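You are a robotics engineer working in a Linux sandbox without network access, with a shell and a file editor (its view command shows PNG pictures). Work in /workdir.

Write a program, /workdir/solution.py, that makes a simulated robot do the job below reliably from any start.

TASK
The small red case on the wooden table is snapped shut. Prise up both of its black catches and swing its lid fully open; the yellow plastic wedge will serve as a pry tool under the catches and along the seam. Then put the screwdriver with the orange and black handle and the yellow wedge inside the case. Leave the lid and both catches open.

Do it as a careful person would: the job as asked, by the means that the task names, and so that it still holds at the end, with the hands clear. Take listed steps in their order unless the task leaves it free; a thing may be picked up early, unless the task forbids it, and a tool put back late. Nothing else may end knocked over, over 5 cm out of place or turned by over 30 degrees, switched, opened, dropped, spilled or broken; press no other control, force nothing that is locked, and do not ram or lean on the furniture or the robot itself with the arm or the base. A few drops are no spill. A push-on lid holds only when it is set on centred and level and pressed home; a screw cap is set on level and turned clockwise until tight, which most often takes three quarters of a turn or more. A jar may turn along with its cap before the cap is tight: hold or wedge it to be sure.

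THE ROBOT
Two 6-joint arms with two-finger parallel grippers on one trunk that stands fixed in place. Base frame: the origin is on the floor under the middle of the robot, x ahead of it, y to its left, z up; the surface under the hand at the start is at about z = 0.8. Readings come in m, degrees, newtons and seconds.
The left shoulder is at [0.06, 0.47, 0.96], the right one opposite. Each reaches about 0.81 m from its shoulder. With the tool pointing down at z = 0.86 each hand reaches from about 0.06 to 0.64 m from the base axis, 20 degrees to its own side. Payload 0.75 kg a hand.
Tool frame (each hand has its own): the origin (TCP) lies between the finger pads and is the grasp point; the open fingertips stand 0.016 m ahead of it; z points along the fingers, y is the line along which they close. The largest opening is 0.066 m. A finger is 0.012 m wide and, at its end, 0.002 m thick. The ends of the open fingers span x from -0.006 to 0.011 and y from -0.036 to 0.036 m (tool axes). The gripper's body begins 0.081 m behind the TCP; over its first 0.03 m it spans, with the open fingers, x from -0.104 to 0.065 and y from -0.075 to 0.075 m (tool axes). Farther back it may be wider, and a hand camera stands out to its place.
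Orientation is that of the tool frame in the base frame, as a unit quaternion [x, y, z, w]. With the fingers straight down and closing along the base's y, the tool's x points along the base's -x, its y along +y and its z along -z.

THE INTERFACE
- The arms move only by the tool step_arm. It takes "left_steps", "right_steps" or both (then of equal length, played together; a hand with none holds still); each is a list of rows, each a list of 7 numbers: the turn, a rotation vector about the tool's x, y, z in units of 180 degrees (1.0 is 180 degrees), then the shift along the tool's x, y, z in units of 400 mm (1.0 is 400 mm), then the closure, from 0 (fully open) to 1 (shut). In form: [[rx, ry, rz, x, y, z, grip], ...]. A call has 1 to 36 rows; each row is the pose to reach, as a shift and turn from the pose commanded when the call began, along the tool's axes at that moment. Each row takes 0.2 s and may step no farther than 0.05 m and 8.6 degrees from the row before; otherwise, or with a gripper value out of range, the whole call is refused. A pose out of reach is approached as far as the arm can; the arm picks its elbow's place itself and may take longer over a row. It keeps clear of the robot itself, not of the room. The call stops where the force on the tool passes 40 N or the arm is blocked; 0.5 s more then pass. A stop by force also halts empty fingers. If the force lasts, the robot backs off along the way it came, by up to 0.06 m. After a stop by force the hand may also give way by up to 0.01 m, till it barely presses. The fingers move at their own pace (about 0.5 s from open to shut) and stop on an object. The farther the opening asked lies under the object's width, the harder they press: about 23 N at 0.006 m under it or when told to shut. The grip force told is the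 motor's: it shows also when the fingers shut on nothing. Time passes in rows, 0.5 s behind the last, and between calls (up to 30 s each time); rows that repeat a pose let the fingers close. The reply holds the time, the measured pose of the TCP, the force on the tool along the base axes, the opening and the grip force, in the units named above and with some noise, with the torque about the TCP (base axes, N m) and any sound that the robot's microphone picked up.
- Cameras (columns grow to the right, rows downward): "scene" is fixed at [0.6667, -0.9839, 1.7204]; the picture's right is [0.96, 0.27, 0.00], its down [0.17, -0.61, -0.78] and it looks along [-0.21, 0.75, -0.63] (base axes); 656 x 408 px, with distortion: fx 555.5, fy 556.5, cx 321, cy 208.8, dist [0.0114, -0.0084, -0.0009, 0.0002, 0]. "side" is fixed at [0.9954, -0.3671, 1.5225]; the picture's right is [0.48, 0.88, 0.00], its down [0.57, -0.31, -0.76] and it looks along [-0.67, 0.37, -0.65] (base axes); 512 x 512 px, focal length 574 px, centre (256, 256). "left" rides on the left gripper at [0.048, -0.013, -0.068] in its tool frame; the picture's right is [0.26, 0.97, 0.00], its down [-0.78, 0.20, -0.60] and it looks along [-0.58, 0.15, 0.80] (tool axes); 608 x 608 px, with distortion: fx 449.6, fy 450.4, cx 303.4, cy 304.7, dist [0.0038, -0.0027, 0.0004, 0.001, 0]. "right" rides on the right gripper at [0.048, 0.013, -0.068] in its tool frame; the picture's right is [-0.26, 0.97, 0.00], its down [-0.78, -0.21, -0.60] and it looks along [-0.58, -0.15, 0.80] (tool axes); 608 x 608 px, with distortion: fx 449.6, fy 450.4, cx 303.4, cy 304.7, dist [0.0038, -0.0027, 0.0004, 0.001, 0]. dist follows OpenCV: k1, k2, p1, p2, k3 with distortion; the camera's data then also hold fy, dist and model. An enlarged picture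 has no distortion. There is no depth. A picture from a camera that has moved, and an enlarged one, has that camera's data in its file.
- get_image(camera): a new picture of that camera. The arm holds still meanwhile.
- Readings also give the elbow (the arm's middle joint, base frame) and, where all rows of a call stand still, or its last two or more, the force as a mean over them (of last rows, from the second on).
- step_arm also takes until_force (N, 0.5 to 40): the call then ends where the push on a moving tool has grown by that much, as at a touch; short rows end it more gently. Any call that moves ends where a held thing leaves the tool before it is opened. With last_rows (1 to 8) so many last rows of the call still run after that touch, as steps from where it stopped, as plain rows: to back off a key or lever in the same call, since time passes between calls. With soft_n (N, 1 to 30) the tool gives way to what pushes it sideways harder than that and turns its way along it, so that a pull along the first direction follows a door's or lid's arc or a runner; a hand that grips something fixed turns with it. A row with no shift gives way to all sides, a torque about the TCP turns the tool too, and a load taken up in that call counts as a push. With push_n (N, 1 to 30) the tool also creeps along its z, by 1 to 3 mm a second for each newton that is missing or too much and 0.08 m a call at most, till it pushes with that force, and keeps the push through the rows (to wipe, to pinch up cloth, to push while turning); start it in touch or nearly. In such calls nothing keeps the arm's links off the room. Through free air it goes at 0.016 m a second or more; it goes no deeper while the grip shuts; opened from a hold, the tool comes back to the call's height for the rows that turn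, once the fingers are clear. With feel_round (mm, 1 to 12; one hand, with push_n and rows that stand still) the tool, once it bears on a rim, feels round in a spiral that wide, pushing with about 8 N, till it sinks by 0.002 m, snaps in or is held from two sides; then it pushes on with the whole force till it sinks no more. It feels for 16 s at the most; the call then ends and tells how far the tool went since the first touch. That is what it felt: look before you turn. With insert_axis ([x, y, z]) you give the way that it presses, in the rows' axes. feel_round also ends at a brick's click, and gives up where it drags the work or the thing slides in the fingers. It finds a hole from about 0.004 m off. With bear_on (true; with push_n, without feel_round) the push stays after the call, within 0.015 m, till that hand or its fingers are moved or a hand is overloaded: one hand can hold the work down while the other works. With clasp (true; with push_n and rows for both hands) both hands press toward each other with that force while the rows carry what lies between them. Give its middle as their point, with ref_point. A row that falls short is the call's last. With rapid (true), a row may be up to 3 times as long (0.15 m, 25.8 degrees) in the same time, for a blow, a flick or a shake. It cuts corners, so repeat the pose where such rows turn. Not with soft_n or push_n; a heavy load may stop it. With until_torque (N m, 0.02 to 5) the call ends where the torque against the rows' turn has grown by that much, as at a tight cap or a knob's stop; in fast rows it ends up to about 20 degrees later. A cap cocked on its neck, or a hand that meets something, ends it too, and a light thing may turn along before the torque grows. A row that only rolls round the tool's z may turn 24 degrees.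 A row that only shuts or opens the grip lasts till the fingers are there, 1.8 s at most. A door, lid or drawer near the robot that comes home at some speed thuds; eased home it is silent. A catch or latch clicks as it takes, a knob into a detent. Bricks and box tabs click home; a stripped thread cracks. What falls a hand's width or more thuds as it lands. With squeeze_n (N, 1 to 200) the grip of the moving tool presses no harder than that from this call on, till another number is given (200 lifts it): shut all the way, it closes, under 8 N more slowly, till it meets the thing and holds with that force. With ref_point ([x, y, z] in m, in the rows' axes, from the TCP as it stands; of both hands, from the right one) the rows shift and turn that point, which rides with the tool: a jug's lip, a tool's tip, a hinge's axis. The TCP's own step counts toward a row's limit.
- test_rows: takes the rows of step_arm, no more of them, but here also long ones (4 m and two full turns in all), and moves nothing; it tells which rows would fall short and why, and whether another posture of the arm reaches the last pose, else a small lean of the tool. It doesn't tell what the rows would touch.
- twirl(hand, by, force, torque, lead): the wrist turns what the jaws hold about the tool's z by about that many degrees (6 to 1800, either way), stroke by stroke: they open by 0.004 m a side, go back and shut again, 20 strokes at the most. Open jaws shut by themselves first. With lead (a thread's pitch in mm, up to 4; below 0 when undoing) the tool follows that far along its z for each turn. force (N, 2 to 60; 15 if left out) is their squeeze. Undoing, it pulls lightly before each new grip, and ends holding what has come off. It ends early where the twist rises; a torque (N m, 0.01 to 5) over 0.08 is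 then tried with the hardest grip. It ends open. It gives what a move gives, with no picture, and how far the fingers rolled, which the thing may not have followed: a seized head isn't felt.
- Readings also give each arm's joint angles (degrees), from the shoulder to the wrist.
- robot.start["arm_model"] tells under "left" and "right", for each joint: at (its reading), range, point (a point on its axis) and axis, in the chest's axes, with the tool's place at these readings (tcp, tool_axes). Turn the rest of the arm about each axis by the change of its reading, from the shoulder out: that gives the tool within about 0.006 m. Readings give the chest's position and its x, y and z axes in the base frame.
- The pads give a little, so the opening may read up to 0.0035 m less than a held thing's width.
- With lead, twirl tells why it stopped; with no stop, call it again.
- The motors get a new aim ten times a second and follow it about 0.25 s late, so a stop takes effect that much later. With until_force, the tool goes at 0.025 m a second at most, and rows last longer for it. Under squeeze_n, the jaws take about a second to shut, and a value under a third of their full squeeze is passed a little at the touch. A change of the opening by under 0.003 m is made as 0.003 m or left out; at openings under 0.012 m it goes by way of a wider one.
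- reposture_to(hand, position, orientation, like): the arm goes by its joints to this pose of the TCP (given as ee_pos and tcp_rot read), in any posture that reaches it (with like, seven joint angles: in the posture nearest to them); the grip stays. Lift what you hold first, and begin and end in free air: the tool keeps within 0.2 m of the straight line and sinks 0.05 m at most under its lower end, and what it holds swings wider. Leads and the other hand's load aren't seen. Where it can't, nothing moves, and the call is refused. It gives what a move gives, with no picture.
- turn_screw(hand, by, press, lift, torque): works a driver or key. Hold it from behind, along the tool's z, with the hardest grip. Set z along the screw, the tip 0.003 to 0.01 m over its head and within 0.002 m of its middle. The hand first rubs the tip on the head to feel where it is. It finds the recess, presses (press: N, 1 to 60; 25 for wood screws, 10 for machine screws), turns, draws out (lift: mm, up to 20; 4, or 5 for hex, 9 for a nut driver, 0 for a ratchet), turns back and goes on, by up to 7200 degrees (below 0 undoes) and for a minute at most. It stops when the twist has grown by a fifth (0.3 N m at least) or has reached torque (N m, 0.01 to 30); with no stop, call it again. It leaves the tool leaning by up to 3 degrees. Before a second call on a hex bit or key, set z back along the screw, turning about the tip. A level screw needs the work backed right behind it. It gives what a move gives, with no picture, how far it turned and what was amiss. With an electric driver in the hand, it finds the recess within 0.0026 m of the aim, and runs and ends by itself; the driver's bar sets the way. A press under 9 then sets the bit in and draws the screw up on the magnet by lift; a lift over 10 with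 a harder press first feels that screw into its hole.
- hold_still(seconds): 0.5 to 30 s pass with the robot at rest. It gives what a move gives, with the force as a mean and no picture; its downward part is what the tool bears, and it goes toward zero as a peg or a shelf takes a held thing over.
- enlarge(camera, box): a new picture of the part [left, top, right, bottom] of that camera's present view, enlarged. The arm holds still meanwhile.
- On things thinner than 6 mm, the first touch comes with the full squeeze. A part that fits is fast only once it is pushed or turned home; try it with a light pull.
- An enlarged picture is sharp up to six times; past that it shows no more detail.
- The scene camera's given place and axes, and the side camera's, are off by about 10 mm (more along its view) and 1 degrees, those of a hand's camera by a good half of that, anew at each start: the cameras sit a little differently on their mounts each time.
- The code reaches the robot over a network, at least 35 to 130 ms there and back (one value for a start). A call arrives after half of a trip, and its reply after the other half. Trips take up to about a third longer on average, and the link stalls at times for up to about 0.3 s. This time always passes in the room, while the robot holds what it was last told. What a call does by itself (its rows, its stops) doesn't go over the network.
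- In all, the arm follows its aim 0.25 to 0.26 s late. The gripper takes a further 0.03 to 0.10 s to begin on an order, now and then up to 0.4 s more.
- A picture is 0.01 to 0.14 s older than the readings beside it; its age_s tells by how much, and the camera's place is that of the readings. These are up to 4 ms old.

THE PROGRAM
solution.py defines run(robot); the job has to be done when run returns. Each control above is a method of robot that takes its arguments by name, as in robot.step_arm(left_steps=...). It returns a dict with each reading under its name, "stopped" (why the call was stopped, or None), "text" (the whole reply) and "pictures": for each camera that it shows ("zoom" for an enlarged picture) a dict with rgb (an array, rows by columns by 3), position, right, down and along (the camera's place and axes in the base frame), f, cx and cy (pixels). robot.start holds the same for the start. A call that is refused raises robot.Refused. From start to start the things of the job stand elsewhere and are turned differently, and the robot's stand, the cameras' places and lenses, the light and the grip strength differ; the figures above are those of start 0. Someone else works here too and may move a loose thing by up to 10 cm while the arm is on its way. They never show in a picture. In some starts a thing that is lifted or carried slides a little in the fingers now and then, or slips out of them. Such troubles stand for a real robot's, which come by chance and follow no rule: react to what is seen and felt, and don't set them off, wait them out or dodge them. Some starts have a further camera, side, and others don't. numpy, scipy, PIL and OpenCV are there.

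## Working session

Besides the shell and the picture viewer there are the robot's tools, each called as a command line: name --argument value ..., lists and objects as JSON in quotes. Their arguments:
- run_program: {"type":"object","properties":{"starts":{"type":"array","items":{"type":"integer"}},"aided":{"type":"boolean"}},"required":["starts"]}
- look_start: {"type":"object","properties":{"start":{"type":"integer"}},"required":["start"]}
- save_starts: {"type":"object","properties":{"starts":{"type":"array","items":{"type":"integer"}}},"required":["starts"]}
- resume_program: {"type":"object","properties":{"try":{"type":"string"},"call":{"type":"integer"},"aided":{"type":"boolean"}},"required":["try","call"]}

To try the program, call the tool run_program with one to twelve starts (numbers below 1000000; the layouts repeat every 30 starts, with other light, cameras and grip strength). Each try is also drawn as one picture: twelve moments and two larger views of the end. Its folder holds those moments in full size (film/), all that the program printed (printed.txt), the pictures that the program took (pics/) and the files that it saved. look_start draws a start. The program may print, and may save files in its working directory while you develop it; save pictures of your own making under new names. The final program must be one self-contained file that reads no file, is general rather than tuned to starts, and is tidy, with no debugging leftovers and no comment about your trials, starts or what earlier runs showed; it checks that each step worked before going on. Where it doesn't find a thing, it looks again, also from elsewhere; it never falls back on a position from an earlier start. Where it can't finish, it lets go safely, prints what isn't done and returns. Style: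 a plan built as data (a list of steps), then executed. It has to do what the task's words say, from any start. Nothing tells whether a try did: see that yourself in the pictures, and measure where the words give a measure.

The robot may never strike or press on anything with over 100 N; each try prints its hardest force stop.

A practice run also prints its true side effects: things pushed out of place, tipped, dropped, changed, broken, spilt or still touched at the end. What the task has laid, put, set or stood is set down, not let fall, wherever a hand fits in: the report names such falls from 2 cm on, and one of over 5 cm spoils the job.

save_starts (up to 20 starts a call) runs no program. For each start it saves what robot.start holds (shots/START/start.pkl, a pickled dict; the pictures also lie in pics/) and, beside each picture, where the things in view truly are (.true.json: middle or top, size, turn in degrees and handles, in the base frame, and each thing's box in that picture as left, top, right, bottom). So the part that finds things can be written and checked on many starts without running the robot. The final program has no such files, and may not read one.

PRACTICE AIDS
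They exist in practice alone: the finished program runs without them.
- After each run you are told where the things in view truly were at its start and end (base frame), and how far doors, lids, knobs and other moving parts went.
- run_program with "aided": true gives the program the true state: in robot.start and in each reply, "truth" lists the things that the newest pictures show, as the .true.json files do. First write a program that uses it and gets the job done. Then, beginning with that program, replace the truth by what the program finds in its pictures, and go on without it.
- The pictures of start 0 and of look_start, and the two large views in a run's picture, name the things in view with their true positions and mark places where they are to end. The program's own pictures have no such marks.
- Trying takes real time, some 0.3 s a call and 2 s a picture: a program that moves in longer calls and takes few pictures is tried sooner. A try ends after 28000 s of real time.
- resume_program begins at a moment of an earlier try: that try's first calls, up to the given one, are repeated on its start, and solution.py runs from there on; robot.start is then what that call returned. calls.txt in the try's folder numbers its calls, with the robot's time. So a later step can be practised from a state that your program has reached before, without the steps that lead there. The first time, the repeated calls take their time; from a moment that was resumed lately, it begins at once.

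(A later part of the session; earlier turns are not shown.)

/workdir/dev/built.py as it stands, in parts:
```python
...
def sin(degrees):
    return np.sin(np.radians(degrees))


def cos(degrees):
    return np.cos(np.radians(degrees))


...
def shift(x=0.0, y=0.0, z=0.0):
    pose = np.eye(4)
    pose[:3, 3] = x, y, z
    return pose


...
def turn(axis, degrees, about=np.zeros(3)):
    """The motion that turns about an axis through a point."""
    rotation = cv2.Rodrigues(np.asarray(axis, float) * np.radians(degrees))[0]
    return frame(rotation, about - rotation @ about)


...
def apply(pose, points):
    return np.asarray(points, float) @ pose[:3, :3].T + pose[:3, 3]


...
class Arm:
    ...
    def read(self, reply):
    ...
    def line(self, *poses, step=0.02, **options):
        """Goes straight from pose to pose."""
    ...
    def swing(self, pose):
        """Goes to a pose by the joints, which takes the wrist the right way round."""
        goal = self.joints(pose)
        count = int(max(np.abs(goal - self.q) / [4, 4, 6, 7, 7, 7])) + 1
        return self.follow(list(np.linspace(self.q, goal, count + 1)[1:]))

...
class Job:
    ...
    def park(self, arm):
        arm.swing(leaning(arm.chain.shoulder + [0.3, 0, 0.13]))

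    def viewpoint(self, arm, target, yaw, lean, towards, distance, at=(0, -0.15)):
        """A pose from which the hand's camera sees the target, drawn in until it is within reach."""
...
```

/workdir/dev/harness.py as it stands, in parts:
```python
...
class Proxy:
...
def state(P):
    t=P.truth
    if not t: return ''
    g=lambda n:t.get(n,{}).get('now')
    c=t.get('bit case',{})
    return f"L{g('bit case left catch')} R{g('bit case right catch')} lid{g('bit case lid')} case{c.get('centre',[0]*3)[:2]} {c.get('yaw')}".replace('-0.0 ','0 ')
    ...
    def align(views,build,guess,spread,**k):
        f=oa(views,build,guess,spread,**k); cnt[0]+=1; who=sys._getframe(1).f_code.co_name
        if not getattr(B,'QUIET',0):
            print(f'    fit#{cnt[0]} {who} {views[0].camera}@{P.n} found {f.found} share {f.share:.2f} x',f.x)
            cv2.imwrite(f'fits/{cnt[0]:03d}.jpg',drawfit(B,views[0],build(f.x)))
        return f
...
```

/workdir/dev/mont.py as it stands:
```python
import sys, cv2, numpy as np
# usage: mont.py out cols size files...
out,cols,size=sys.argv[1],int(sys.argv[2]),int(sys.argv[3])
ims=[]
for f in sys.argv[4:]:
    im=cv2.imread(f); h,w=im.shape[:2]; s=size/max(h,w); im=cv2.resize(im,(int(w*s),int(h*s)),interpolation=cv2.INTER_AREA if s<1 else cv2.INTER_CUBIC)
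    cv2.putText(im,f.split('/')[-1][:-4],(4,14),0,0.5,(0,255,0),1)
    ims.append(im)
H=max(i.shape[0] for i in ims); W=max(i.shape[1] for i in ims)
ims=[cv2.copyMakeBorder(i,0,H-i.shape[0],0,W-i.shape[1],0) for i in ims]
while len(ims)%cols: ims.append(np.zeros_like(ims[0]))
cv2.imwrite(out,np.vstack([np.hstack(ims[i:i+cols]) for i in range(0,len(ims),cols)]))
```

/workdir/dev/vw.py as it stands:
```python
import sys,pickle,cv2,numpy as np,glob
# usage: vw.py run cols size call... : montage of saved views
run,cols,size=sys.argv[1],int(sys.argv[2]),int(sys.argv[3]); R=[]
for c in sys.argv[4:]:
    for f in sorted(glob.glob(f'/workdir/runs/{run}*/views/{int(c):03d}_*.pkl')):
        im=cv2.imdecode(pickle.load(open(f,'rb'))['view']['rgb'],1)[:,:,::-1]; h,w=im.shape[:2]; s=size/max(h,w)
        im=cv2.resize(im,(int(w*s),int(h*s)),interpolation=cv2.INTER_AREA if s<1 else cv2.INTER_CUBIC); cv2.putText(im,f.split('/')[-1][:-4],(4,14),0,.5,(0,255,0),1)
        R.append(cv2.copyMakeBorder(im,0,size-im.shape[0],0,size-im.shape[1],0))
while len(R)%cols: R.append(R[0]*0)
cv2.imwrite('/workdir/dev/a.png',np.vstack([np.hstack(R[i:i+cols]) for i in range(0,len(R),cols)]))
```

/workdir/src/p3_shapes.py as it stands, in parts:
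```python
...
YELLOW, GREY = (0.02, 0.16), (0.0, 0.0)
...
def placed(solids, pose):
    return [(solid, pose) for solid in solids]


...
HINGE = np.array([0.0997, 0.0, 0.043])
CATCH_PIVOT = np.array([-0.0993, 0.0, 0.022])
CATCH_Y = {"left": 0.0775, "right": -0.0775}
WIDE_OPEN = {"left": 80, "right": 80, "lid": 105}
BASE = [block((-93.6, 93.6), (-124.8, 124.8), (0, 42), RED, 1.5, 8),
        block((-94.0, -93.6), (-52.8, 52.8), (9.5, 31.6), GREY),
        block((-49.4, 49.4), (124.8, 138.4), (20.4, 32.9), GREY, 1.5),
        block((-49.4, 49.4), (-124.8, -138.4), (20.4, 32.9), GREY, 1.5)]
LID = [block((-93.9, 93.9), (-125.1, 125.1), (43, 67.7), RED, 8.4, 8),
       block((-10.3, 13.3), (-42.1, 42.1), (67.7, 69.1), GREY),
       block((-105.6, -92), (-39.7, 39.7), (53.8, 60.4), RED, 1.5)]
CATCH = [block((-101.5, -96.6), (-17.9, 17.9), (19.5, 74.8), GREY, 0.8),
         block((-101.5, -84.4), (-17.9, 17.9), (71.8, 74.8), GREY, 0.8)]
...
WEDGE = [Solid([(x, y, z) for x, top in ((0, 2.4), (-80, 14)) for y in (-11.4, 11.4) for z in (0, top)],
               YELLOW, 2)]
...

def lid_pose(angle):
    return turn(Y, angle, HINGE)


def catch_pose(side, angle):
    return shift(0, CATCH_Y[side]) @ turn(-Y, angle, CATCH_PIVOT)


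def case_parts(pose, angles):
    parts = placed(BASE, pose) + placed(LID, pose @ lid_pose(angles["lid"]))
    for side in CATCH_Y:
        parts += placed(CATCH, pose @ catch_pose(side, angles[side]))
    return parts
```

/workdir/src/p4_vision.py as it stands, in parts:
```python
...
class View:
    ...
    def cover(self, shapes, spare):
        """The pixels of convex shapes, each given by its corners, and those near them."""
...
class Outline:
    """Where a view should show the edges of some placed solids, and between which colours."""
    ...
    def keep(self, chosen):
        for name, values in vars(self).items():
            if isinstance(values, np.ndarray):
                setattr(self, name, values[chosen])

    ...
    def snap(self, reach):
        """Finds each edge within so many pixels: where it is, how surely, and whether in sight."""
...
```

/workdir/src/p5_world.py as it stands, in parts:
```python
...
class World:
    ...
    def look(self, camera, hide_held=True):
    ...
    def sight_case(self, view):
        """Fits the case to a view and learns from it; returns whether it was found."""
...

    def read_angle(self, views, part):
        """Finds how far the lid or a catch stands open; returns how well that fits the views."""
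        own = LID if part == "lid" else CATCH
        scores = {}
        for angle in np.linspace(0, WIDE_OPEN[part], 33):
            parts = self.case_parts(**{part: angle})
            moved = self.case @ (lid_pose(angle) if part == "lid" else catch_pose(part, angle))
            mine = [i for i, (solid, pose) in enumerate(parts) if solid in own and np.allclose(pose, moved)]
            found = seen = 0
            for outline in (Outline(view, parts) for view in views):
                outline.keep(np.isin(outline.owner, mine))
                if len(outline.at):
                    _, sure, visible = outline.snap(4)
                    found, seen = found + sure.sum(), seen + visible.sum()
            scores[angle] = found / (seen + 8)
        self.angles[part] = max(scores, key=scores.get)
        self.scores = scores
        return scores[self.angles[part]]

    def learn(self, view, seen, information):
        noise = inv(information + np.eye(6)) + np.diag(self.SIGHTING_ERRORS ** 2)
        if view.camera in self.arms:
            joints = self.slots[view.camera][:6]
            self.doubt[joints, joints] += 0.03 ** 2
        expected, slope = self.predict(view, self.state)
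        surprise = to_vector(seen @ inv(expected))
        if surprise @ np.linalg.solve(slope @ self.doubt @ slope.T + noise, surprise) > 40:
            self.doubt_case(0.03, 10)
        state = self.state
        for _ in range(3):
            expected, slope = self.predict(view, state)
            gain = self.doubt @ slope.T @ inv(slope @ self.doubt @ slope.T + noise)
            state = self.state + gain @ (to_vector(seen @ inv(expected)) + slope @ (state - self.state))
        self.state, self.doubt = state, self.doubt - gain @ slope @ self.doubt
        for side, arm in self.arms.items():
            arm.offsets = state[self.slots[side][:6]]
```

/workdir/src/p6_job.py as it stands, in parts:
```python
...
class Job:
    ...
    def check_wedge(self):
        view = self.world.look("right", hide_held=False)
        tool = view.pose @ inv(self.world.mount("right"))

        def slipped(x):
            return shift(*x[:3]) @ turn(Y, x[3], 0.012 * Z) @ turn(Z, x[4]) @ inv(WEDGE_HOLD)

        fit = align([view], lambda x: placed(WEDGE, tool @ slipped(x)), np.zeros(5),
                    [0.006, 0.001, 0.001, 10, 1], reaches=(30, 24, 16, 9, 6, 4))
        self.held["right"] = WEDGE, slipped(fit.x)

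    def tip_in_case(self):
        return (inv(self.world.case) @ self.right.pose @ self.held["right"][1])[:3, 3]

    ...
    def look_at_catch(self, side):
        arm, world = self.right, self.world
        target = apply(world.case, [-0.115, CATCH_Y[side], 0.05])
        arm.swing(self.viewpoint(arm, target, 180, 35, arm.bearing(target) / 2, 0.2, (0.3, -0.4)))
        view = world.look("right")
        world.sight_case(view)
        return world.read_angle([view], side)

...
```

```bash
cd /workdir; d=$(ls -d runs/* | tail -1); cat $d/out.txt | sed -E 's/dq \[[^]]*\] //' | cut -c1-230
```

```text
== step 4 ('open_catch', 'right') at call 46, real 0s
  [47] t110 r n30 to [ 0.301 -0.048  0.976] err [-0.2  0.1  1.9] F [ 1.  1. -7.] op20.9 L0 R0 lid0 case[0.47, 0.008] -90.0 
    fit#1 sight_case right@48 found 92 share 0.82 x [-0.005  0.004 -0.001  0.    -0.001  0.   ]
    learn innov [ 0.7 -0.3  0.9] [-0.3  0.2 -0. ] chi 2 case [ 0.469  0.009 -0.056]
    angle right 0.0 0.65 L0 R0 lid0 case[0.47, 0.008] -90.0 | 65 50 41 38 30 23 9 15 9 7 4 6 1 15 11 8 8 7 5 5 5 4 4 4 4 4 4 4 4 4 4 4 4
    fit#3 check_wedge right@49 found 61 share 0.85 x [-0.003 -0.     0.002  1.329  0.679]
  [50] t114 r n10 to [ 0.449 -0.069  0.931] err [ 1.  -0.4  1.2] F [2. 3. 6.] op20.9 L0 R0 lid0 case[0.47, 0.008] -90.0 
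  [51] t119 l n18 to [0.502 0.019 0.955] err [1.  1.5 0.5] F [-16.  14.  -1.] op66.1 L0 R0 lid0 case[0.47, 0.008] -90.0 
  [52] t121 l n4 to [ 0.502 -0.021  0.9  ] err [ 0.5 -0.7  0.7] F [-17.  15.   2.] op66.1 L0 R0 lid0 case[0.47, 0.008] -90.0 
  [53] t123 l n4 to [ 0.502 -0.021  0.882] err [-0.6 -1.   0.7] F [ 3. -2.  5.] op66.1 L0 R0 lid0 case[0.47, 0.008] -90.0 
  [54] t124 l press [  3.    2.7 -22. ] off [ 0.3  0.5 -0.8] FL [ 2. -8. 19.] FR [-2. -3.  4.] op66.1 L0 R0 lid0 case[0.47, 0.008] -90.0 
    fit#4 sight_case right@55 found 55 share 1.00 x [ 0.002  0.002  0.002  0.    -0.     0.   ]
    learn innov [ 0.4 -0.8  0.4] [0.1 0.1 0.1] chi 1 case [ 0.469  0.008 -0.059]
  [56] t126 r n3 to [ 0.437 -0.069  0.913] err [ 0.5 -0.3 -1.8] F [15. 19. -1.] op20.9 L0 R0 lid0 case[0.47, 0.008] -90.0 
  [57] t128 r n6 to [ 0.419 -0.069  0.907] err [ 0.4 -1.1 -6.3] F [17. 20. -4.] op20.9 L0 R0.1 lid0 case[0.47, 0.008] -90.0 
  [58] t130 r press [-5.6  0.  -2.1] off [-0.4 -0.4  0.1] FL [ 0. -6. 20.] FR [12.  8. -3.] op20.9 L0 R0.1 lid0 case[0.47, 0.008] -90.0 
  [59] t132 r press [-8.5  0.  -3.1] off [-0.9 -0.1  0.2] FL [-0. -5. 19.] FR [18. 13.  2.] op20.9 L0 R0.2 lid0 case[0.47, 0.008] -90.0 
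  [60] t133 r press [-11.3   0.   -4.1] off [-1.2  0.   0.2] FL [-1. -6. 19.] FR [16.  6.  0.] op20.9 L0 R0.3 lid0 case[0.47, 0.008] -90.0 
  [61] t135 l press [  4.1   3.7 -22. ] off [-0.4  0.7 -0.8] FL [-11.  -0.  20.] FR [15.  6.  1.] op65.9 L0 R0.4 lid0 case[0.469, 0.009] -90.0 
  [62] t136 r press [-14.1   0.   -5.1] off [-2.7  0.4 -0.1] FL [-9.  0. 20.] FR [12. -3. -0.] op20.9 L0 R1.0 lid0 case[0.469, 0.009] -90.0 
  [63] t138 l press [  5.2   4.7 -22. ] off [-0.4  0.9 -0.9] FL [-9. -3. 19.] FR [2. 2. 2.] op65.9 L0 R16.6 lid0 case[0.469, 0.009] -90.0 
  [64] t140 r press [-16.9   0.   -6.2] off [-24.6  12.6  -4.1] FL [-9. -2. 21.] FR [ 2. -0.  2.] op20.9 L0 R23.5 lid0 case[0.469, 0.009] -90.0 
  [65] t145 r n19 to [ 0.348 -0.069  0.879] err [-0.2 -0.2  1.1] F [2. 3. 6.] op20.9 L0 R80.0 lid0 case[0.469, 0.009] -90.0 
  [66] t148 r n5 to [ 0.367 -0.069  0.949] err [-0.3  0.3 -0.4] F [ 0.  0. -9.] op20.9 L0 R80.0 lid0 case[0.469, 0.009] -90.0 
  [67] t149 l press [-0.  -0.  -0.1] off [ 0.3  0.1 -0.2] FL [ 5. -4.  1.] FR [ 1.  1. -9.] op66.1 L0 R80.0 lid0 case[0.469, 0.009] -90.0 
  [68] t152 l n7 to [0.482 0.038 0.963] err [ 0.2 -1.5 -1.6] F [ 17. -14.  -1.] op66.1 L0 R80.0 lid0 case[0.469, 0.009] -90.0 
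  [69] t157 l n18 to [0.36 0.47 1.09] err [-0.4  1.4  2.3] F [13. -1.  5.] op66.1 L0 R80.0 lid0 case[0.469, 0.009] -90.0 
  [70] t159 r n3 to [ 0.301 -0.048  0.976] err [-0.3  0.3 -1.1] F [ 6. 17.  0.] op20.9 L0 R80.0 lid0 case[0.469, 0.009] -90.0 
    fit#5 sight_case right@71 found 58 share 0.51 x [-0.004 -0.     0.002 -0.001 -0.     0.001]
    fit#6 sight_case right@71 found 57 share 0.50 x [-0.012  0.     0.002 -0.001 -0.002  0.   ]
    learn innov [-0.8  0.5  1.4] [-0.2 -0.   0.1] chi 3 case [ 0.469  0.008 -0.096]
    angle right 80.0 0.59 L0 R80.0 lid0 case[0.469, 0.009] -90.0 | 2 3 3 4 4 4 3 0 4 1 1 5 24 38 37 35 33 34 33 36 38 41 44 49 53 54 58 59 59 58 58 59 59
== step 5 ('open_catch', 'left') at call 71, real 117s
  [72] t163 r n8 to [0.304 0.102 0.978] err [ 0.4 -0.2 -0. ] F [ -7. -25.  -5.] op20.9 L0 R80.0 lid0 case[0.469, 0.009] -90.0 
    fit#8 sight_case right@73 found 75 share 0.82 x [-0.003 -0.001 -0.003 -0.     0.001 -0.001]
    learn innov [-0.8  0.9 -0.1] [-0.2 -0.  -0.1] chi 2 case [ 0.469  0.008 -0.079]
    angle left 0.0 0.69 L0 R80.0 lid0 case[0.469, 0.009] -90.0 | 69 54 49 38 36 33 11 7 6 2 2 3 4 4 4 4 2 3 2 2 2 2 2 2 2 2 2 2 4 4 4 4 4
    fit#10 check_wedge right@74 found 48 share 0.77 x [-0.002 -0.     0.001  1.399  0.482]
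  [75] t167 r n10 to [0.449 0.07  0.931] err [0.2 1.1 1.5] F [2. 5. 6.] op20.9 L0 R80.0 lid0 case[0.469, 0.009] -90.0 
  [76] t171 l n15 to [0.507 0.135 0.956] err [ 2.2 -0.1 -0.4] F [-25.  13.  -5.] op66.1 L0 R80.0 lid0 case[0.469, 0.009] -90.0 
  [77] t173 l n4 to [0.507 0.095 0.901] err [1.9 0.  0.4] F [-19.  12.   0.] op66.1 L0 R80.0 lid0 case[0.469, 0.009] -90.0 
  [78] t175 l n4 to [0.507 0.095 0.883] err [ 0.9 -0.   4.8] F [ 26. -13.   5.] op66.1 L0 R80.0 lid0 case[0.469, 0.009] -90.0 
  [79] t177 l press [  2.6   3.1 -22. ] off [ 0.2  0.5 -0.3] FL [ 12. -10.  25.] FR [-2. -3.  2.] op65.7 L0 R80.0 lid0 case[0.469, 0.009] -90.0 
    fit#11 sight_case right@80 found 29 share 1.00 x [ 0.003 -0.003 -0.001  0.     0.     0.001]
  [81] t179 r n3 to [0.437 0.07  0.913] err [ 0.4  0.3 -3. ] F [17. 26. -1.] op20.9 L0 R80.0 lid0 case[0.469, 0.009] -90.0 
  [82] t181 r n6 to [0.419 0.07  0.907] err [ 4.5 -2.1 -3.5] F [20. 25. -2.] op20.9 L0.1 R80.0 lid0 case[0.469, 0.009] -90.0 
  [83] t183 r press [-5.6  0.  -2.1] off [-0.1 -0.1 -0.1] FL [ 7. -7. 24.] FR [20. 21.  1.] op20.9 L0.2 R80.0 lid0 case[0.469, 0.009] -90.0 
  [84] t184 r press [-8.5  0.  -3.1] off [-0.4 -0.4  0. ] FL [ 6. -6. 23.] FR [ 8. -3. -4.] op20.9 L0.2 R80.0 lid0 case[0.469, 0.009] -90.0 
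  [85] t186 r press [-11.3   0.   -4.1] off [-0.4 -0.6  0.5] FL [ 3. -5. 24.] FR [10. -4. -2.] op20.9 L0.3 R80.0 lid0 case[0.469, 0.009] -90.0 
  [86] t188 l press [  3.5   4.2 -22. ] off [-0.1  0.9 -0.2] FL [-6. -3. 21.] FR [10. -3. -1.] op65.7 L0.3 R80.0 lid0 case[0.469, 0.009] -90.0 
  [87] t189 r press [-14.1   0.   -5.1] off [-30.9  16.6  -2. ] FL [-6. -3. 21.] FR [4. 7. 3.] op20.9 L36.3 R80.0 lid0 case[0.469, 0.009] -90.0 
  [88] t195 r n19 to [0.349 0.076 0.879] err [-0.4  1.3  1.8] F [ -3. -12.   4.] op20.9 L80.0 R80.0 lid0 case[0.469, 0.009] -90.0 
  [89] t197 r n5 to [0.367 0.074 0.949] err [-0.3 -1.3 -3.1] F [-0. -1. -9.] op20.9 L80.0 R80.0 lid0 case[0.469, 0.009] -90.0 
  [90] t199 l press [-0.  -0.  -0.1] off [0.2 0.8 0. ] FL [-11.   5.  -3.] FR [ 0.  0. -9.] op66.1 L80.0 R80.0 lid0 case[0.469, 0.009] -90.0 
  [91] t202 l n7 to [0.488 0.155 0.968] err [ 0.5 -1.  -1.6] F [ 23. -12.   1.] op66.1 L80.0 R80.0 lid0 case[0.469, 0.009] -90.0 
  [92] t206 l n13 to [0.36 0.47 1.09] err [0.9 0.6 1.3] F [13. -1.  5.] op66.1 L80.0 R80.0 lid0 case[0.469, 0.009] -90.0 
  [93] t208 r n2 to [0.304 0.102 0.978] err [ 0.1 -0.2 -2.2] F [ 1.  1. -8.] op20.9 L80.0 R80.0 lid0 case[0.469, 0.009] -90.0 
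    fit#12 sight_case right@94 found 40 share 0.44 x [-0.002 -0.    -0.003 -0.     0.001  0.   ]
    fit#13 sight_case right@94 found 39 share 0.43 x [-0.002 -0.001 -0.006 -0.     0.001  0.   ]
    angle left 77.5 0.61 L80.0 R80.0 lid0 case[0.469, 0.009] -90.0 | 2 2 2 1 0 0 1 7 18 11 9 11 31 32 32 33 33 34 36 36 37 40 42 46 51 53 55 58 61 60 61 61 60
== end 6 at call 94, real 227s
```

```bash
cd /workdir; d=runs/017_start6; python dev/mont.py dev/a.png 2 640 $d/fits/002.jpg $d/fits/007.jpg $d/fits/011.jpg $d/fits/014.jpg
```

```text
(no output)
```

View /workdir/dev/a.png

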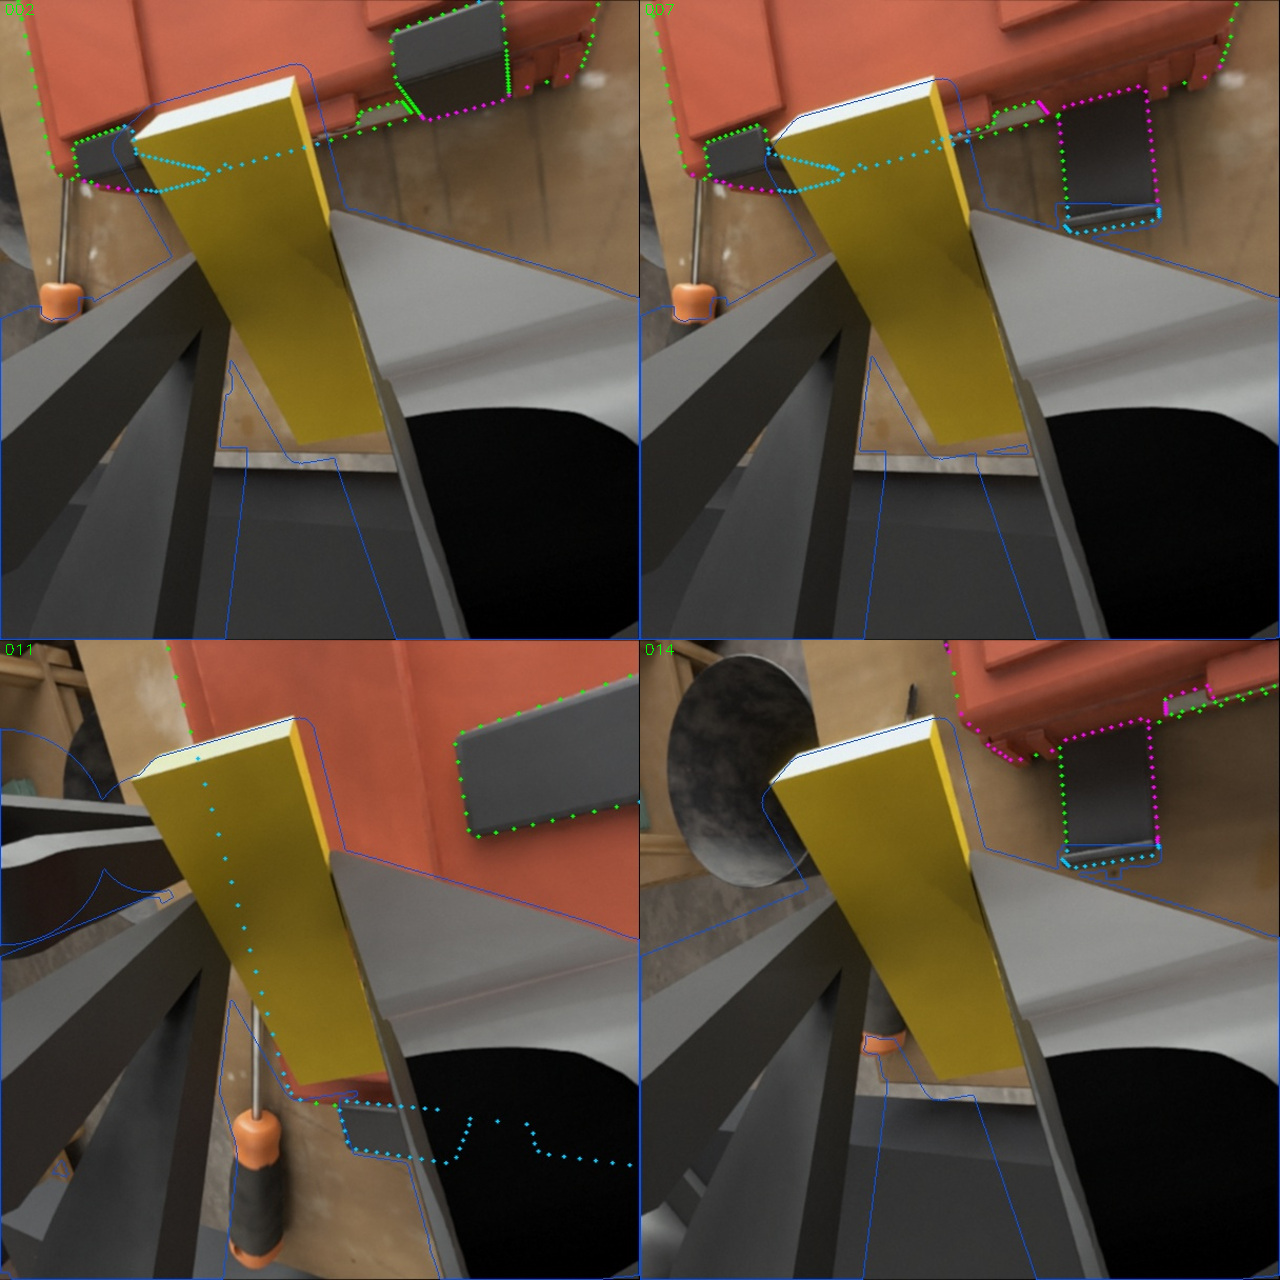

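```bash
cd /workdir; python - <<'E'
s=open('src/p3_shapes.py').read()
s=s.replace('''def lid_pose(angle):
    return turn(Y, angle, HINGE)


def catch_pose(side, angle):
    return shift(0, CATCH_Y[side]) @ turn(-Y, angle, CATCH_PIVOT)


def case_parts(pose, angles):
    parts = placed(BASE, pose) + placed(LID, pose @ lid_pose(angles["lid"]))
    for side in CATCH_Y:
        parts += placed(CATCH, pose @ catch_pose(side, angles[side]))
    return parts
''','''def opened(part, angle):
    """The pose in the case of the lid, or of the left or right catch."""
    if part == "lid":
        return turn(Y, angle, HINGE)
    return shift(0, CATCH_Y[part]) @ turn(-Y, angle, CATCH_PIVOT)


def case_parts(pose, angles):
    """The base and those moving parts that have an angle, the last of them last."""
    parts = placed(BASE, pose)
    for part, angle in angles.items():
        parts += placed(LID if part == "lid" else CATCH, pose @ opened(part, angle))
    return parts
''')
open('src/p3_shapes.py','w').write(s)
s=open('src/p5_world.py').read()
a=s.index('    def read_angle'); b=s.index('    def learn(self')
s=s[:a]+'''    def read_angle(self, views, part):
        """Finds how far the lid or a catch stands open; returns how well that fits the views."""
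        self.angles.pop(part, None)
        others, scores = len(self.case_parts()), {}
        for angle in np.linspace(0, WIDE_OPEN[part], 33):
            found = seen = 0
            for outline in (Outline(view, self.case_parts(**{part: angle})) for view in views):
                outline.keep(outline.owner >= others)
                if len(outline.at):
                    _, sure, visible = outline.snap(4)
                    found, seen = found + sure.sum(), seen + visible.sum()
            scores[angle] = found / (seen + 8)
        self.angles[part] = max(scores, key=scores.get)
        self.scores = scores
        return scores[self.angles[part]]

'''+s[b:]
open('src/p5_world.py','w').write(s)
s=open('src/p6_job.py').read()
s=s.replace("catch_pose(side, angle)","opened(side, angle)")
s=s.replace('''0.2, (0.3, -0.4)))
        view = world.look("right")
''','''0.26, (0.3, -0.42)))
        view = world.look("right")
        del world.angles[side]
''')
s=s.replace('''        fit = align([view], lambda x: placed(WEDGE, tool @ slipped(x)), np.zeros(5),''','''        near = view.cover([apply(tool @ slipped(np.zeros(5)), WEDGE[0].corners)], 25)
        view.colour[near & (view.light > 0.7) & (view.colour[..., 0] < 0.04) & (view.clear > 0)] = YELLOW
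        fit = align([view], lambda x: placed(WEDGE, tool @ slipped(x)), np.zeros(5),''')
a=s.index('\n\nPLAN = ')
s=s[:a]+'''
    def lifting(self, way, angle, back=0.0, up=0.0):
        """The right tool's pose with a corner of the wedge's tip under the lip of the lid at an angle."""
        pitch, yaw = min(15 + 1.5 * angle, way[0]), way[1] * min(1, angle / 80)
        slant = angle + np.degrees(np.arctan2(sin(pitch), cos(pitch) * cos(yaw)))
        aside = 0.0108 * np.tan(np.radians(np.clip(slant - 90, 0, 65)))
        place = apply(opened("lid", angle), [-0.092 - aside - back, -0.025, 0.052 + up])
        wedge = shift(*place) @ turn(Z, yaw) @ turn(Y, -pitch) @ shift(y=0.011)
        return self.world.case @ wedge @ inv(self.held["right"][1])


PLAN = [("survey",), ("calibrate", "left"), ("calibrate", "right"), ("take_wedge",),
        ("open_catch", "right"), ("open_catch", "left")]
'''
open('src/p6_job.py','w').write(s)
E
cat > solution.py <<'E'
import sys; sys.path.insert(0,'/workdir/dev')
import harness, numpy as np
def lid(job,B,P):
    R,L,W=job.right,job.left,job.world; sh=B.shift; way=(55,20)
    R.swing(sh(z=.08)@job.lifting(way,0,.03)); W.sight_case(W.look('right')); job.check_wedge()
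    R.line(job.lifting(way,0,.03,-.008)); W.sight_case(W.look('right'))
    R.line(job.lifting(way,0,.016,-.008),step=.005); print('tip',job.tip_in_case()*1000)
    R.line(job.lifting(way,0,0,-.008),step=.004); print('tip',job.tip_in_case()*1000); W.look('right')
    B.SAVE('seam')
    a0=0
    for a in (5,15,30,45,60,75,85,95,105):
        R.line(*[job.lifting(way,x) for x in np.linspace(a0,a,5)[1:]],step=.012); a0=a
        W.look('right'); W.look('scene'); print(a,harness.state(P),P.truth['tile wedge']['tilt'],'tip in lid',B.apply(B.inv(B.opened('lid',a)),job.tip_in_case())*1000)
    R.line(sh(-.06,0,.02)@R.pose); W.look('right'); W.look('side'); W.look('scene')
def run(robot): harness.run(robot,resume=('017_start6',6),plan=[lid])
E
python -c "
import sys; sys.path.insert(0,'dev')
from load import *"
```

```text
(no output)
```

resume_program --try "017_start6" --call 94 --aided true

```text
start 6: the program ran to its end; ended at 248 s after 39 calls; force stops 0; side effects: wedge is still touched; picture: runs/018_start6/film.png
truly, at the start (base frame, m): bit case left catch middle [0.37, 0.086, 0.852], turned to -0.0 degrees (shut 0.0, open 80.0); bit case right catch middle [0.37, -0.069, 0.852], turned to -0.0 degrees (shut 0.0, open 80.0); bit case lid middle [0.47, 0.008, 0.856], turned to -0.0 degrees (shut 0.0, open 105.0); cross screwdriver middle [0.327, 0.207, 0.815], turned -16.0 degrees; tile wedge middle [0.327, -0.179, 0.807], turned 116.0 degrees; bit case middle [0.47, 0.008, 0.821], turned -90.0 degrees
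truly, at the end (base frame, m): bit case left catch middle [0.34, 0.088, 0.828], turned to 80.0 degrees (shut 0.0, open 80.0); bit case right catch middle [0.34, -0.067, 0.828], turned to 80.0 degrees (shut 0.0, open 80.0); bit case lid middle [0.606, 0.009, 0.935], turned to 105.0 degrees (shut 0.0, open 105.0); cross screwdriver middle [0.327, 0.207, 0.815], turned -16.0 degrees; bit case inside top [0.47, 0.01, 0.805], turned -90.0 degrees; tile wedge middle [0.542, -0.016, 1.048], turned -161.0 degrees; bit case middle [0.47, 0.01, 0.821], turned -90.0 degrees; driver bit middle [0.495, 0.028, 0.808], turned 121.0 degrees; driver bit middle [0.468, -0.022, 0.808], turned -130.0 degrees; driver bit middle [0.461, 0.0, 0.808], turned 43.0 degrees; driver bit middle [0.442, 0.016, 0.808], turned -119.0 degrees; driver bit middle [0.426, -0.043, 0.808], turned 163.0 degrees; driver bit middle [0.43, 0.022, 0.808], turned 67.0 degrees
truly, parts that move: bit case left catch turns from 0 (shut) to 80 (open) degrees: -0 at the start, -0 to 80 on the way, 80 at the end; bit case right catch turns from 0 (shut) to 80 (open) degrees: -0 at the start, -0 to 80 on the way, 80 at the end; bit case lid turns from 0 (shut) to 105 (open) degrees: -0 at the start, -0 to 105 on the way, 105 at the end
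```

```bash
cd /workdir; d=$(ls -d runs/* | tail -1); cat $d/out.txt | sed -E 's/dq \[[^]]*\] //' | cut -c1-230
```

```text
== step 6 lid at call 94, real 0s
  [95] t214 r n25 to [ 0.293 -0.005  0.936] err [-1.  -0.1 -0.6] F [ 8. 22.  0.] op20.9 L80.0 R80.0 lid0 case[0.469, 0.009] -90.0 
    fit#1 sight_case right@96 found 76 share 0.72 x [-0.003 -0.    -0.004  0.001 -0.001  0.   ]
    fit#2 sight_case right@96 found 76 share 0.72 x [-0.024 -0.007 -0.007  0.002 -0.005 -0.001]
    learn innov [ 0.7 -0.9  0.2] [-0.2 -0.  -0.3] chi 2 case [ 0.469  0.008 -0.09 ]
    fit#3 check_wedge right@97 found 55 share 0.89 x [ 0.    -0.     0.001  1.159 -0.356]
  [98] t217 r n5 to [ 0.296 -0.006  0.849] err [-0.7  0.  -1.1] F [1. 3. 6.] op20.9 L80.0 R80.0 lid0 case[0.469, 0.009] -90.0 
    fit#4 sight_case right@99 found 7 share 0.22 x [ 0.008 -0.004  0.001 -0.001 -0.002  0.002]
    fit#5 sight_case right@99 found 25 share 0.45 x [ 0.033 -0.094  0.035 -0.004 -0.022  0.003]
  [100] t219 r n3 to [ 0.31  -0.006  0.849] err [ 0.4  1.3 -0.3] F [ -8. -17.   1.] op20.9 L80.0 R80.0 lid0 case[0.469, 0.009] -90.0 
tip [-107.585  -12.486   43.671]
  [101] t221 r n4 to [ 0.326 -0.006  0.849] err [-1.6  0.1  0. ] F [ -9. -19.   1.] op20.9 L80.0 R80.0 lid0 case[0.469, 0.009] -90.0 
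tip [-93.61  -14.056  43.762]
== saved seam at call 102
  [103] t223 r n4 to [ 0.327 -0.007  0.867] err [-2.2 -0.3 -5.5] F [ 8. 23. -6.] op20.9 L80.0 R80.0 lid3.3 case[0.469, 0.009] -90.0 
5 L80.0 R80.0 lid3.3 case[0.469, 0.009] -90.0 22 tip in lid [-93.893 -14.328  45.921]
  [106] t226 r n4 to [ 0.336 -0.009  0.886] err [-1.9  0.5 -2.4] F [ 5. 16. -8.] op20.9 L80.0 R80.0 lid14.0 case[0.47, 0.01] -90.0 
15 L80.0 R80.0 lid14.0 case[0.47, 0.01] -90.0 37 tip in lid [-93.689 -13.989  48.682]
  [109] t229 r n8 to [ 0.364 -0.011  0.917] err [-2.6  0.6 -2.5] F [ 4. 18. -9.] op20.9 L80.0 R80.0 lid28.5 case[0.47, 0.01] -90.0 
30 L80.0 R80.0 lid28.5 case[0.47, 0.01] -90.0 55 tip in lid [-94.252 -13.623  47.814]
  [112] t232 r n8 to [ 0.394 -0.014  0.957] err [-1.6  1.  -0.6] F [-0.  5. -9.] op20.9 L80.0 R80.0 lid44.0 case[0.47, 0.01] -90.0 
45 L80.0 R80.0 lid44.0 case[0.47, 0.01] -90.0 55 tip in lid [-96.306 -13.365  48.999]
  [115] t235 r n8 to [ 0.434 -0.017  0.989] err [-2.   0.5  1.3] F [-2.  0. -9.] op20.9 L80.0 R80.0 lid59.2 case[0.47, 0.01] -90.0 
60 L80.0 R80.0 lid59.2 case[0.47, 0.01] -90.0 55 tip in lid [-100.727  -13.862   48.488]
  [118] t238 r n8 to [ 0.481 -0.02   1.011] err [-0.7  1.3 -0.2] F [-12. -14.   1.] op20.9 L80.0 R80.0 lid74.5 case[0.47, 0.01] -90.0 
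75 L80.0 R80.0 lid74.6 case[0.47, 0.01] -90.0 55 tip in lid [-102.492  -12.748   47.634]
  [121] t240 r n4 to [ 0.516 -0.021  1.019] err [-0.4  2.   0.9] F [-13. -17.  -2.] op20.9 L80.0 R80.0 lid84.4 case[0.47, 0.01] -90.0 
85 L80.0 R80.0 lid84.4 case[0.47, 0.01] -90.0 55 tip in lid [-106.972  -12.489   47.748]
  [124] t243 r n4 to [ 0.552 -0.021  1.024] err [ 1.6 -0.5  0.1] F [-16. -18.  -3.] op20.9 L80.0 R80.0 lid95.1 case[0.47, 0.01] -90.0 
95 L80.0 R80.0 lid95.1 case[0.47, 0.01] -90.0 55 tip in lid [-111.985  -15.076   49.711]
  [127] t246 r n4 to [ 0.589 -0.021  1.019] err [-0.6  0.9  2. ] F [-20. -20.  -4.] op20.9 L80.0 R80.0 lid105.0 case[0.47, 0.01] -90.0 
105 L80.0 R80.0 lid105.0 case[0.47, 0.01] -90.0 55 tip in lid [-115.96   -13.547   47.207]
  [130] t248 r n4 to [ 0.529 -0.02   1.041] err [ 1.2 -0.   5.9] F [16. 19.  1.] op20.9 L80.0 R80.0 lid105.0 case[0.47, 0.01] -90.0 
== end 7 at call 133, real 113s
```

View /workdir/runs/018_start6/film.png

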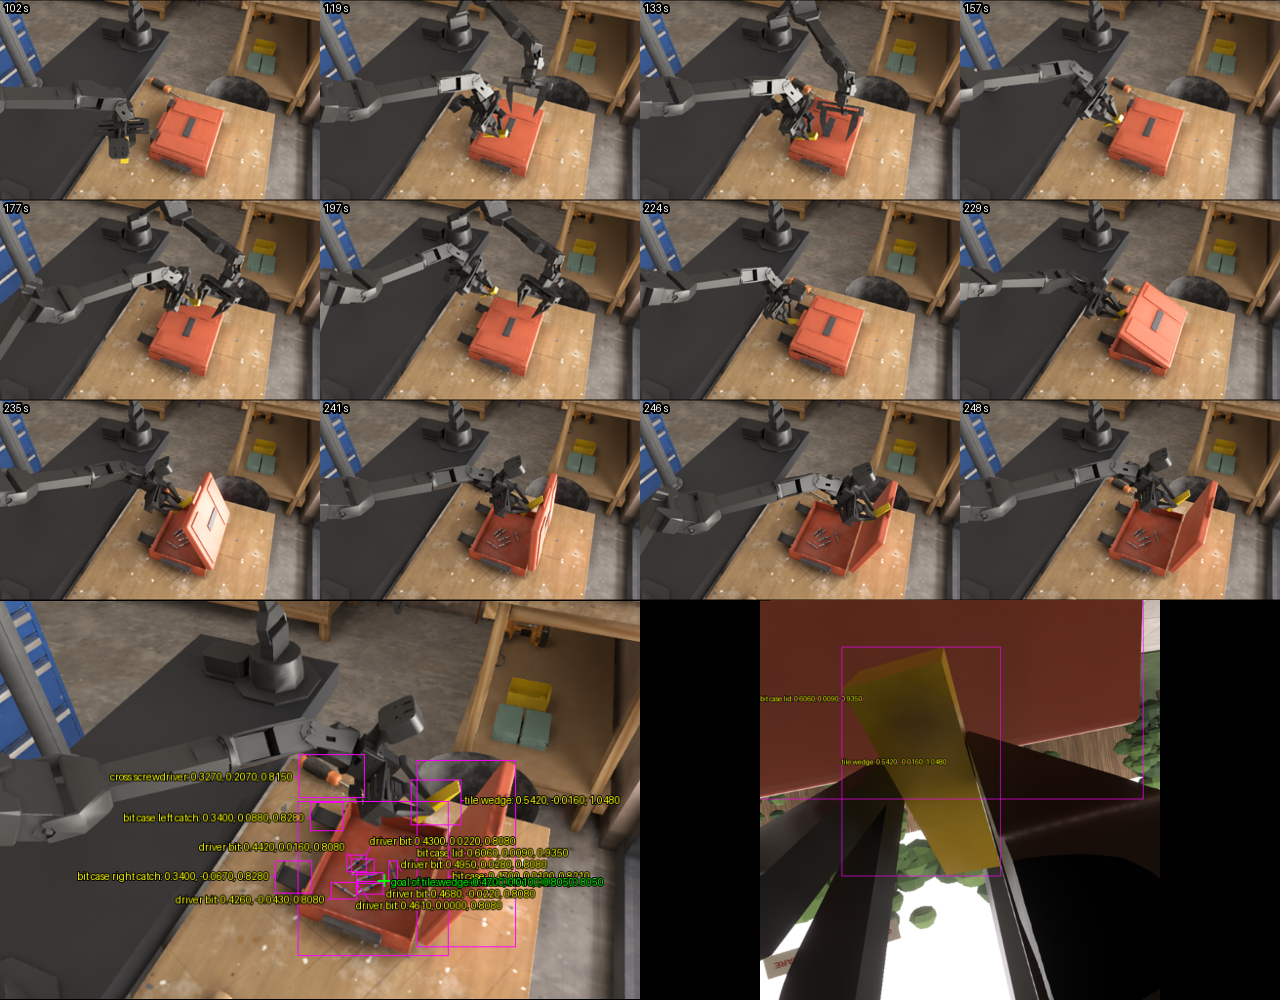

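```bash
cd /workdir; python dev/vw.py 018 4 400 96 99 102 104 110 116 122 128 131 132 133 123
```

```text
(no output)
```

View /workdir/dev/a.png

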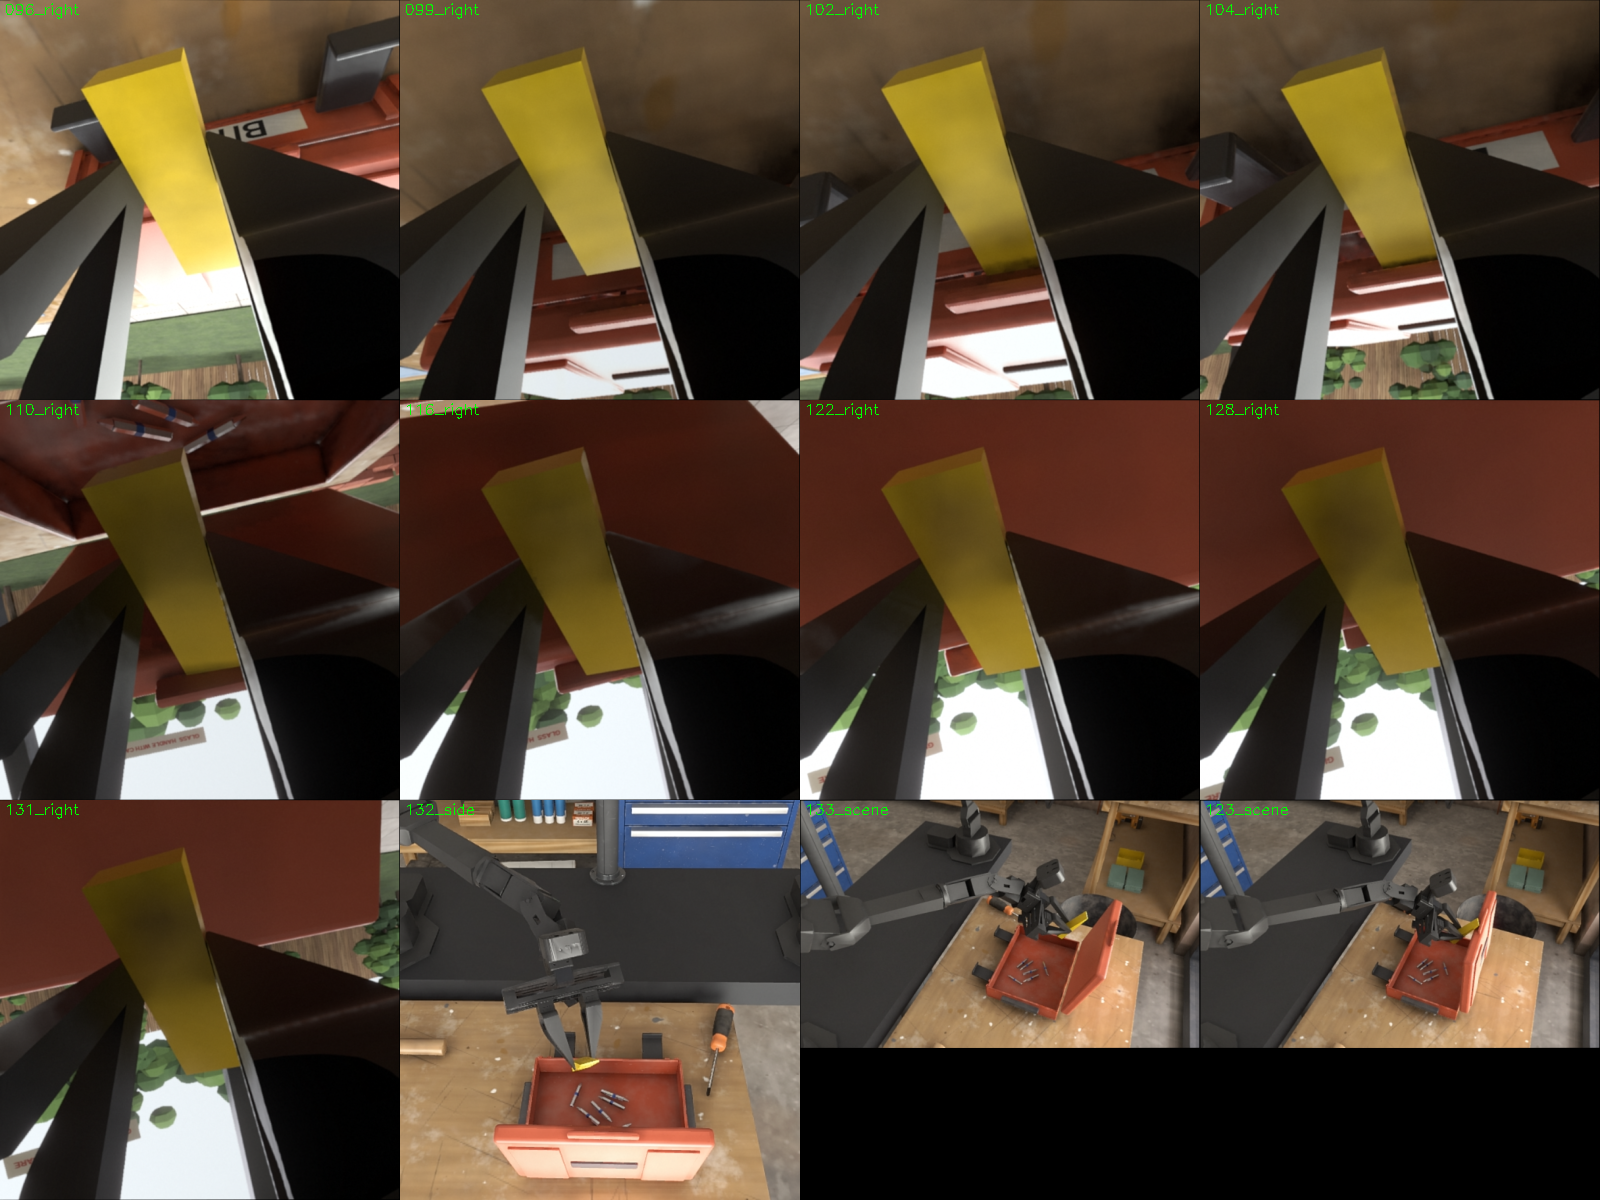

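```bash
cd /workdir; cat > solution.py <<'E'
import sys; sys.path.insert(0,'/workdir/dev')
import harness, numpy as np
def peek(job,B,P):
    R,L,W=job.right,job.left,job.world; sh=B.shift
    W.angles['lid']=105
    R.line(sh(-.08,-.05,0)@R.pose); job.park(R); W.look('scene'); W.look('side')
    t=B.apply(W.case,[0,0,.02])
    for yaw,lean,tow,d in ((180,35,0,.27),(140,40,-30,.25),(-90,25,-60,.25),(0,-10,0,.3)):
        p=job.viewpoint(L,t,yaw,lean,tow,d)
        if p is not None: L.swing(p); W.sight_case(W.look('left'))
    s=P.truth['cross screwdriver']; print(s); t=np.array(s['centre']); y=s['yaw']
    for yaw,lean,tow,d in ((y,0,0,.25),(y-90,10,-40,.22),(y+180,35,y,.22),(y+90,10,-40,.22),(y+180,10,y,.16)):
        p=job.viewpoint(L,t,yaw,lean,tow,d)
        if p is not None: L.swing(p); W.look('left')
    print([v for k,v in P.truth.items() if 'inside' in k or 'driver bit' in k])
    job.park(L)
def run(robot): harness.run(robot,resume=('018_start6',7),plan=[peek])
E
```

```text
(no output)
```

resume_program --try "018_start6" --call 133 --aided true

```text
start 6: the program ran to its end; ended at 323 s after 27 calls; force stops 0; side effects: wedge is still touched; picture: runs/019_start6/film.png
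truly, at the start (base frame, m): bit case left catch middle [0.37, 0.086, 0.852], turned to -0.0 degrees (shut 0.0, open 80.0); bit case right catch middle [0.37, -0.069, 0.852], turned to -0.0 degrees (shut 0.0, open 80.0); bit case lid middle [0.47, 0.008, 0.856], turned to -0.0 degrees (shut 0.0, open 105.0); cross screwdriver middle [0.327, 0.207, 0.815], turned -16.0 degrees; tile wedge middle [0.327, -0.179, 0.807], turned 116.0 degrees; bit case middle [0.47, 0.008, 0.821], turned -90.0 degrees
truly, at the end (base frame, m): bit case left catch middle [0.34, 0.088, 0.828], turned to 80.0 degrees (shut 0.0, open 80.0); bit case right catch middle [0.34, -0.067, 0.828], turned to 80.0 degrees (shut 0.0, open 80.0); bit case lid middle [0.606, 0.009, 0.935], turned to 105.0 degrees (shut 0.0, open 105.0); cross screwdriver middle [0.327, 0.207, 0.815], turned -16.0 degrees; bit case inside top [0.47, 0.01, 0.805], turned -90.0 degrees; tile wedge middle [0.364, -0.471, 1.084], turned 179.0 degrees; hammer middle [0.33, -0.442, 0.816], turned -90.0 degrees; cotton rag middle [0.59, -0.499, 0.801], its own corners [[0.474, -0.384, 0.801], [0.471, -0.617, 0.801], [0.709, -0.615, 0.801], [0.708, -0.381, 0.801]], 99% lying open
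truly, parts that move: bit case left catch turns from 0 (shut) to 80 (open) degrees: -0 at the start, -0 to 80 on the way, 80 at the end; bit case right catch turns from 0 (shut) to 80 (open) degrees: -0 at the start, -0 to 80 on the way, 80 at the end; bit case lid turns from 0 (shut) to 105 (open) degrees: -0 at the start, -0 to 105 on the way, 105 at the end
```

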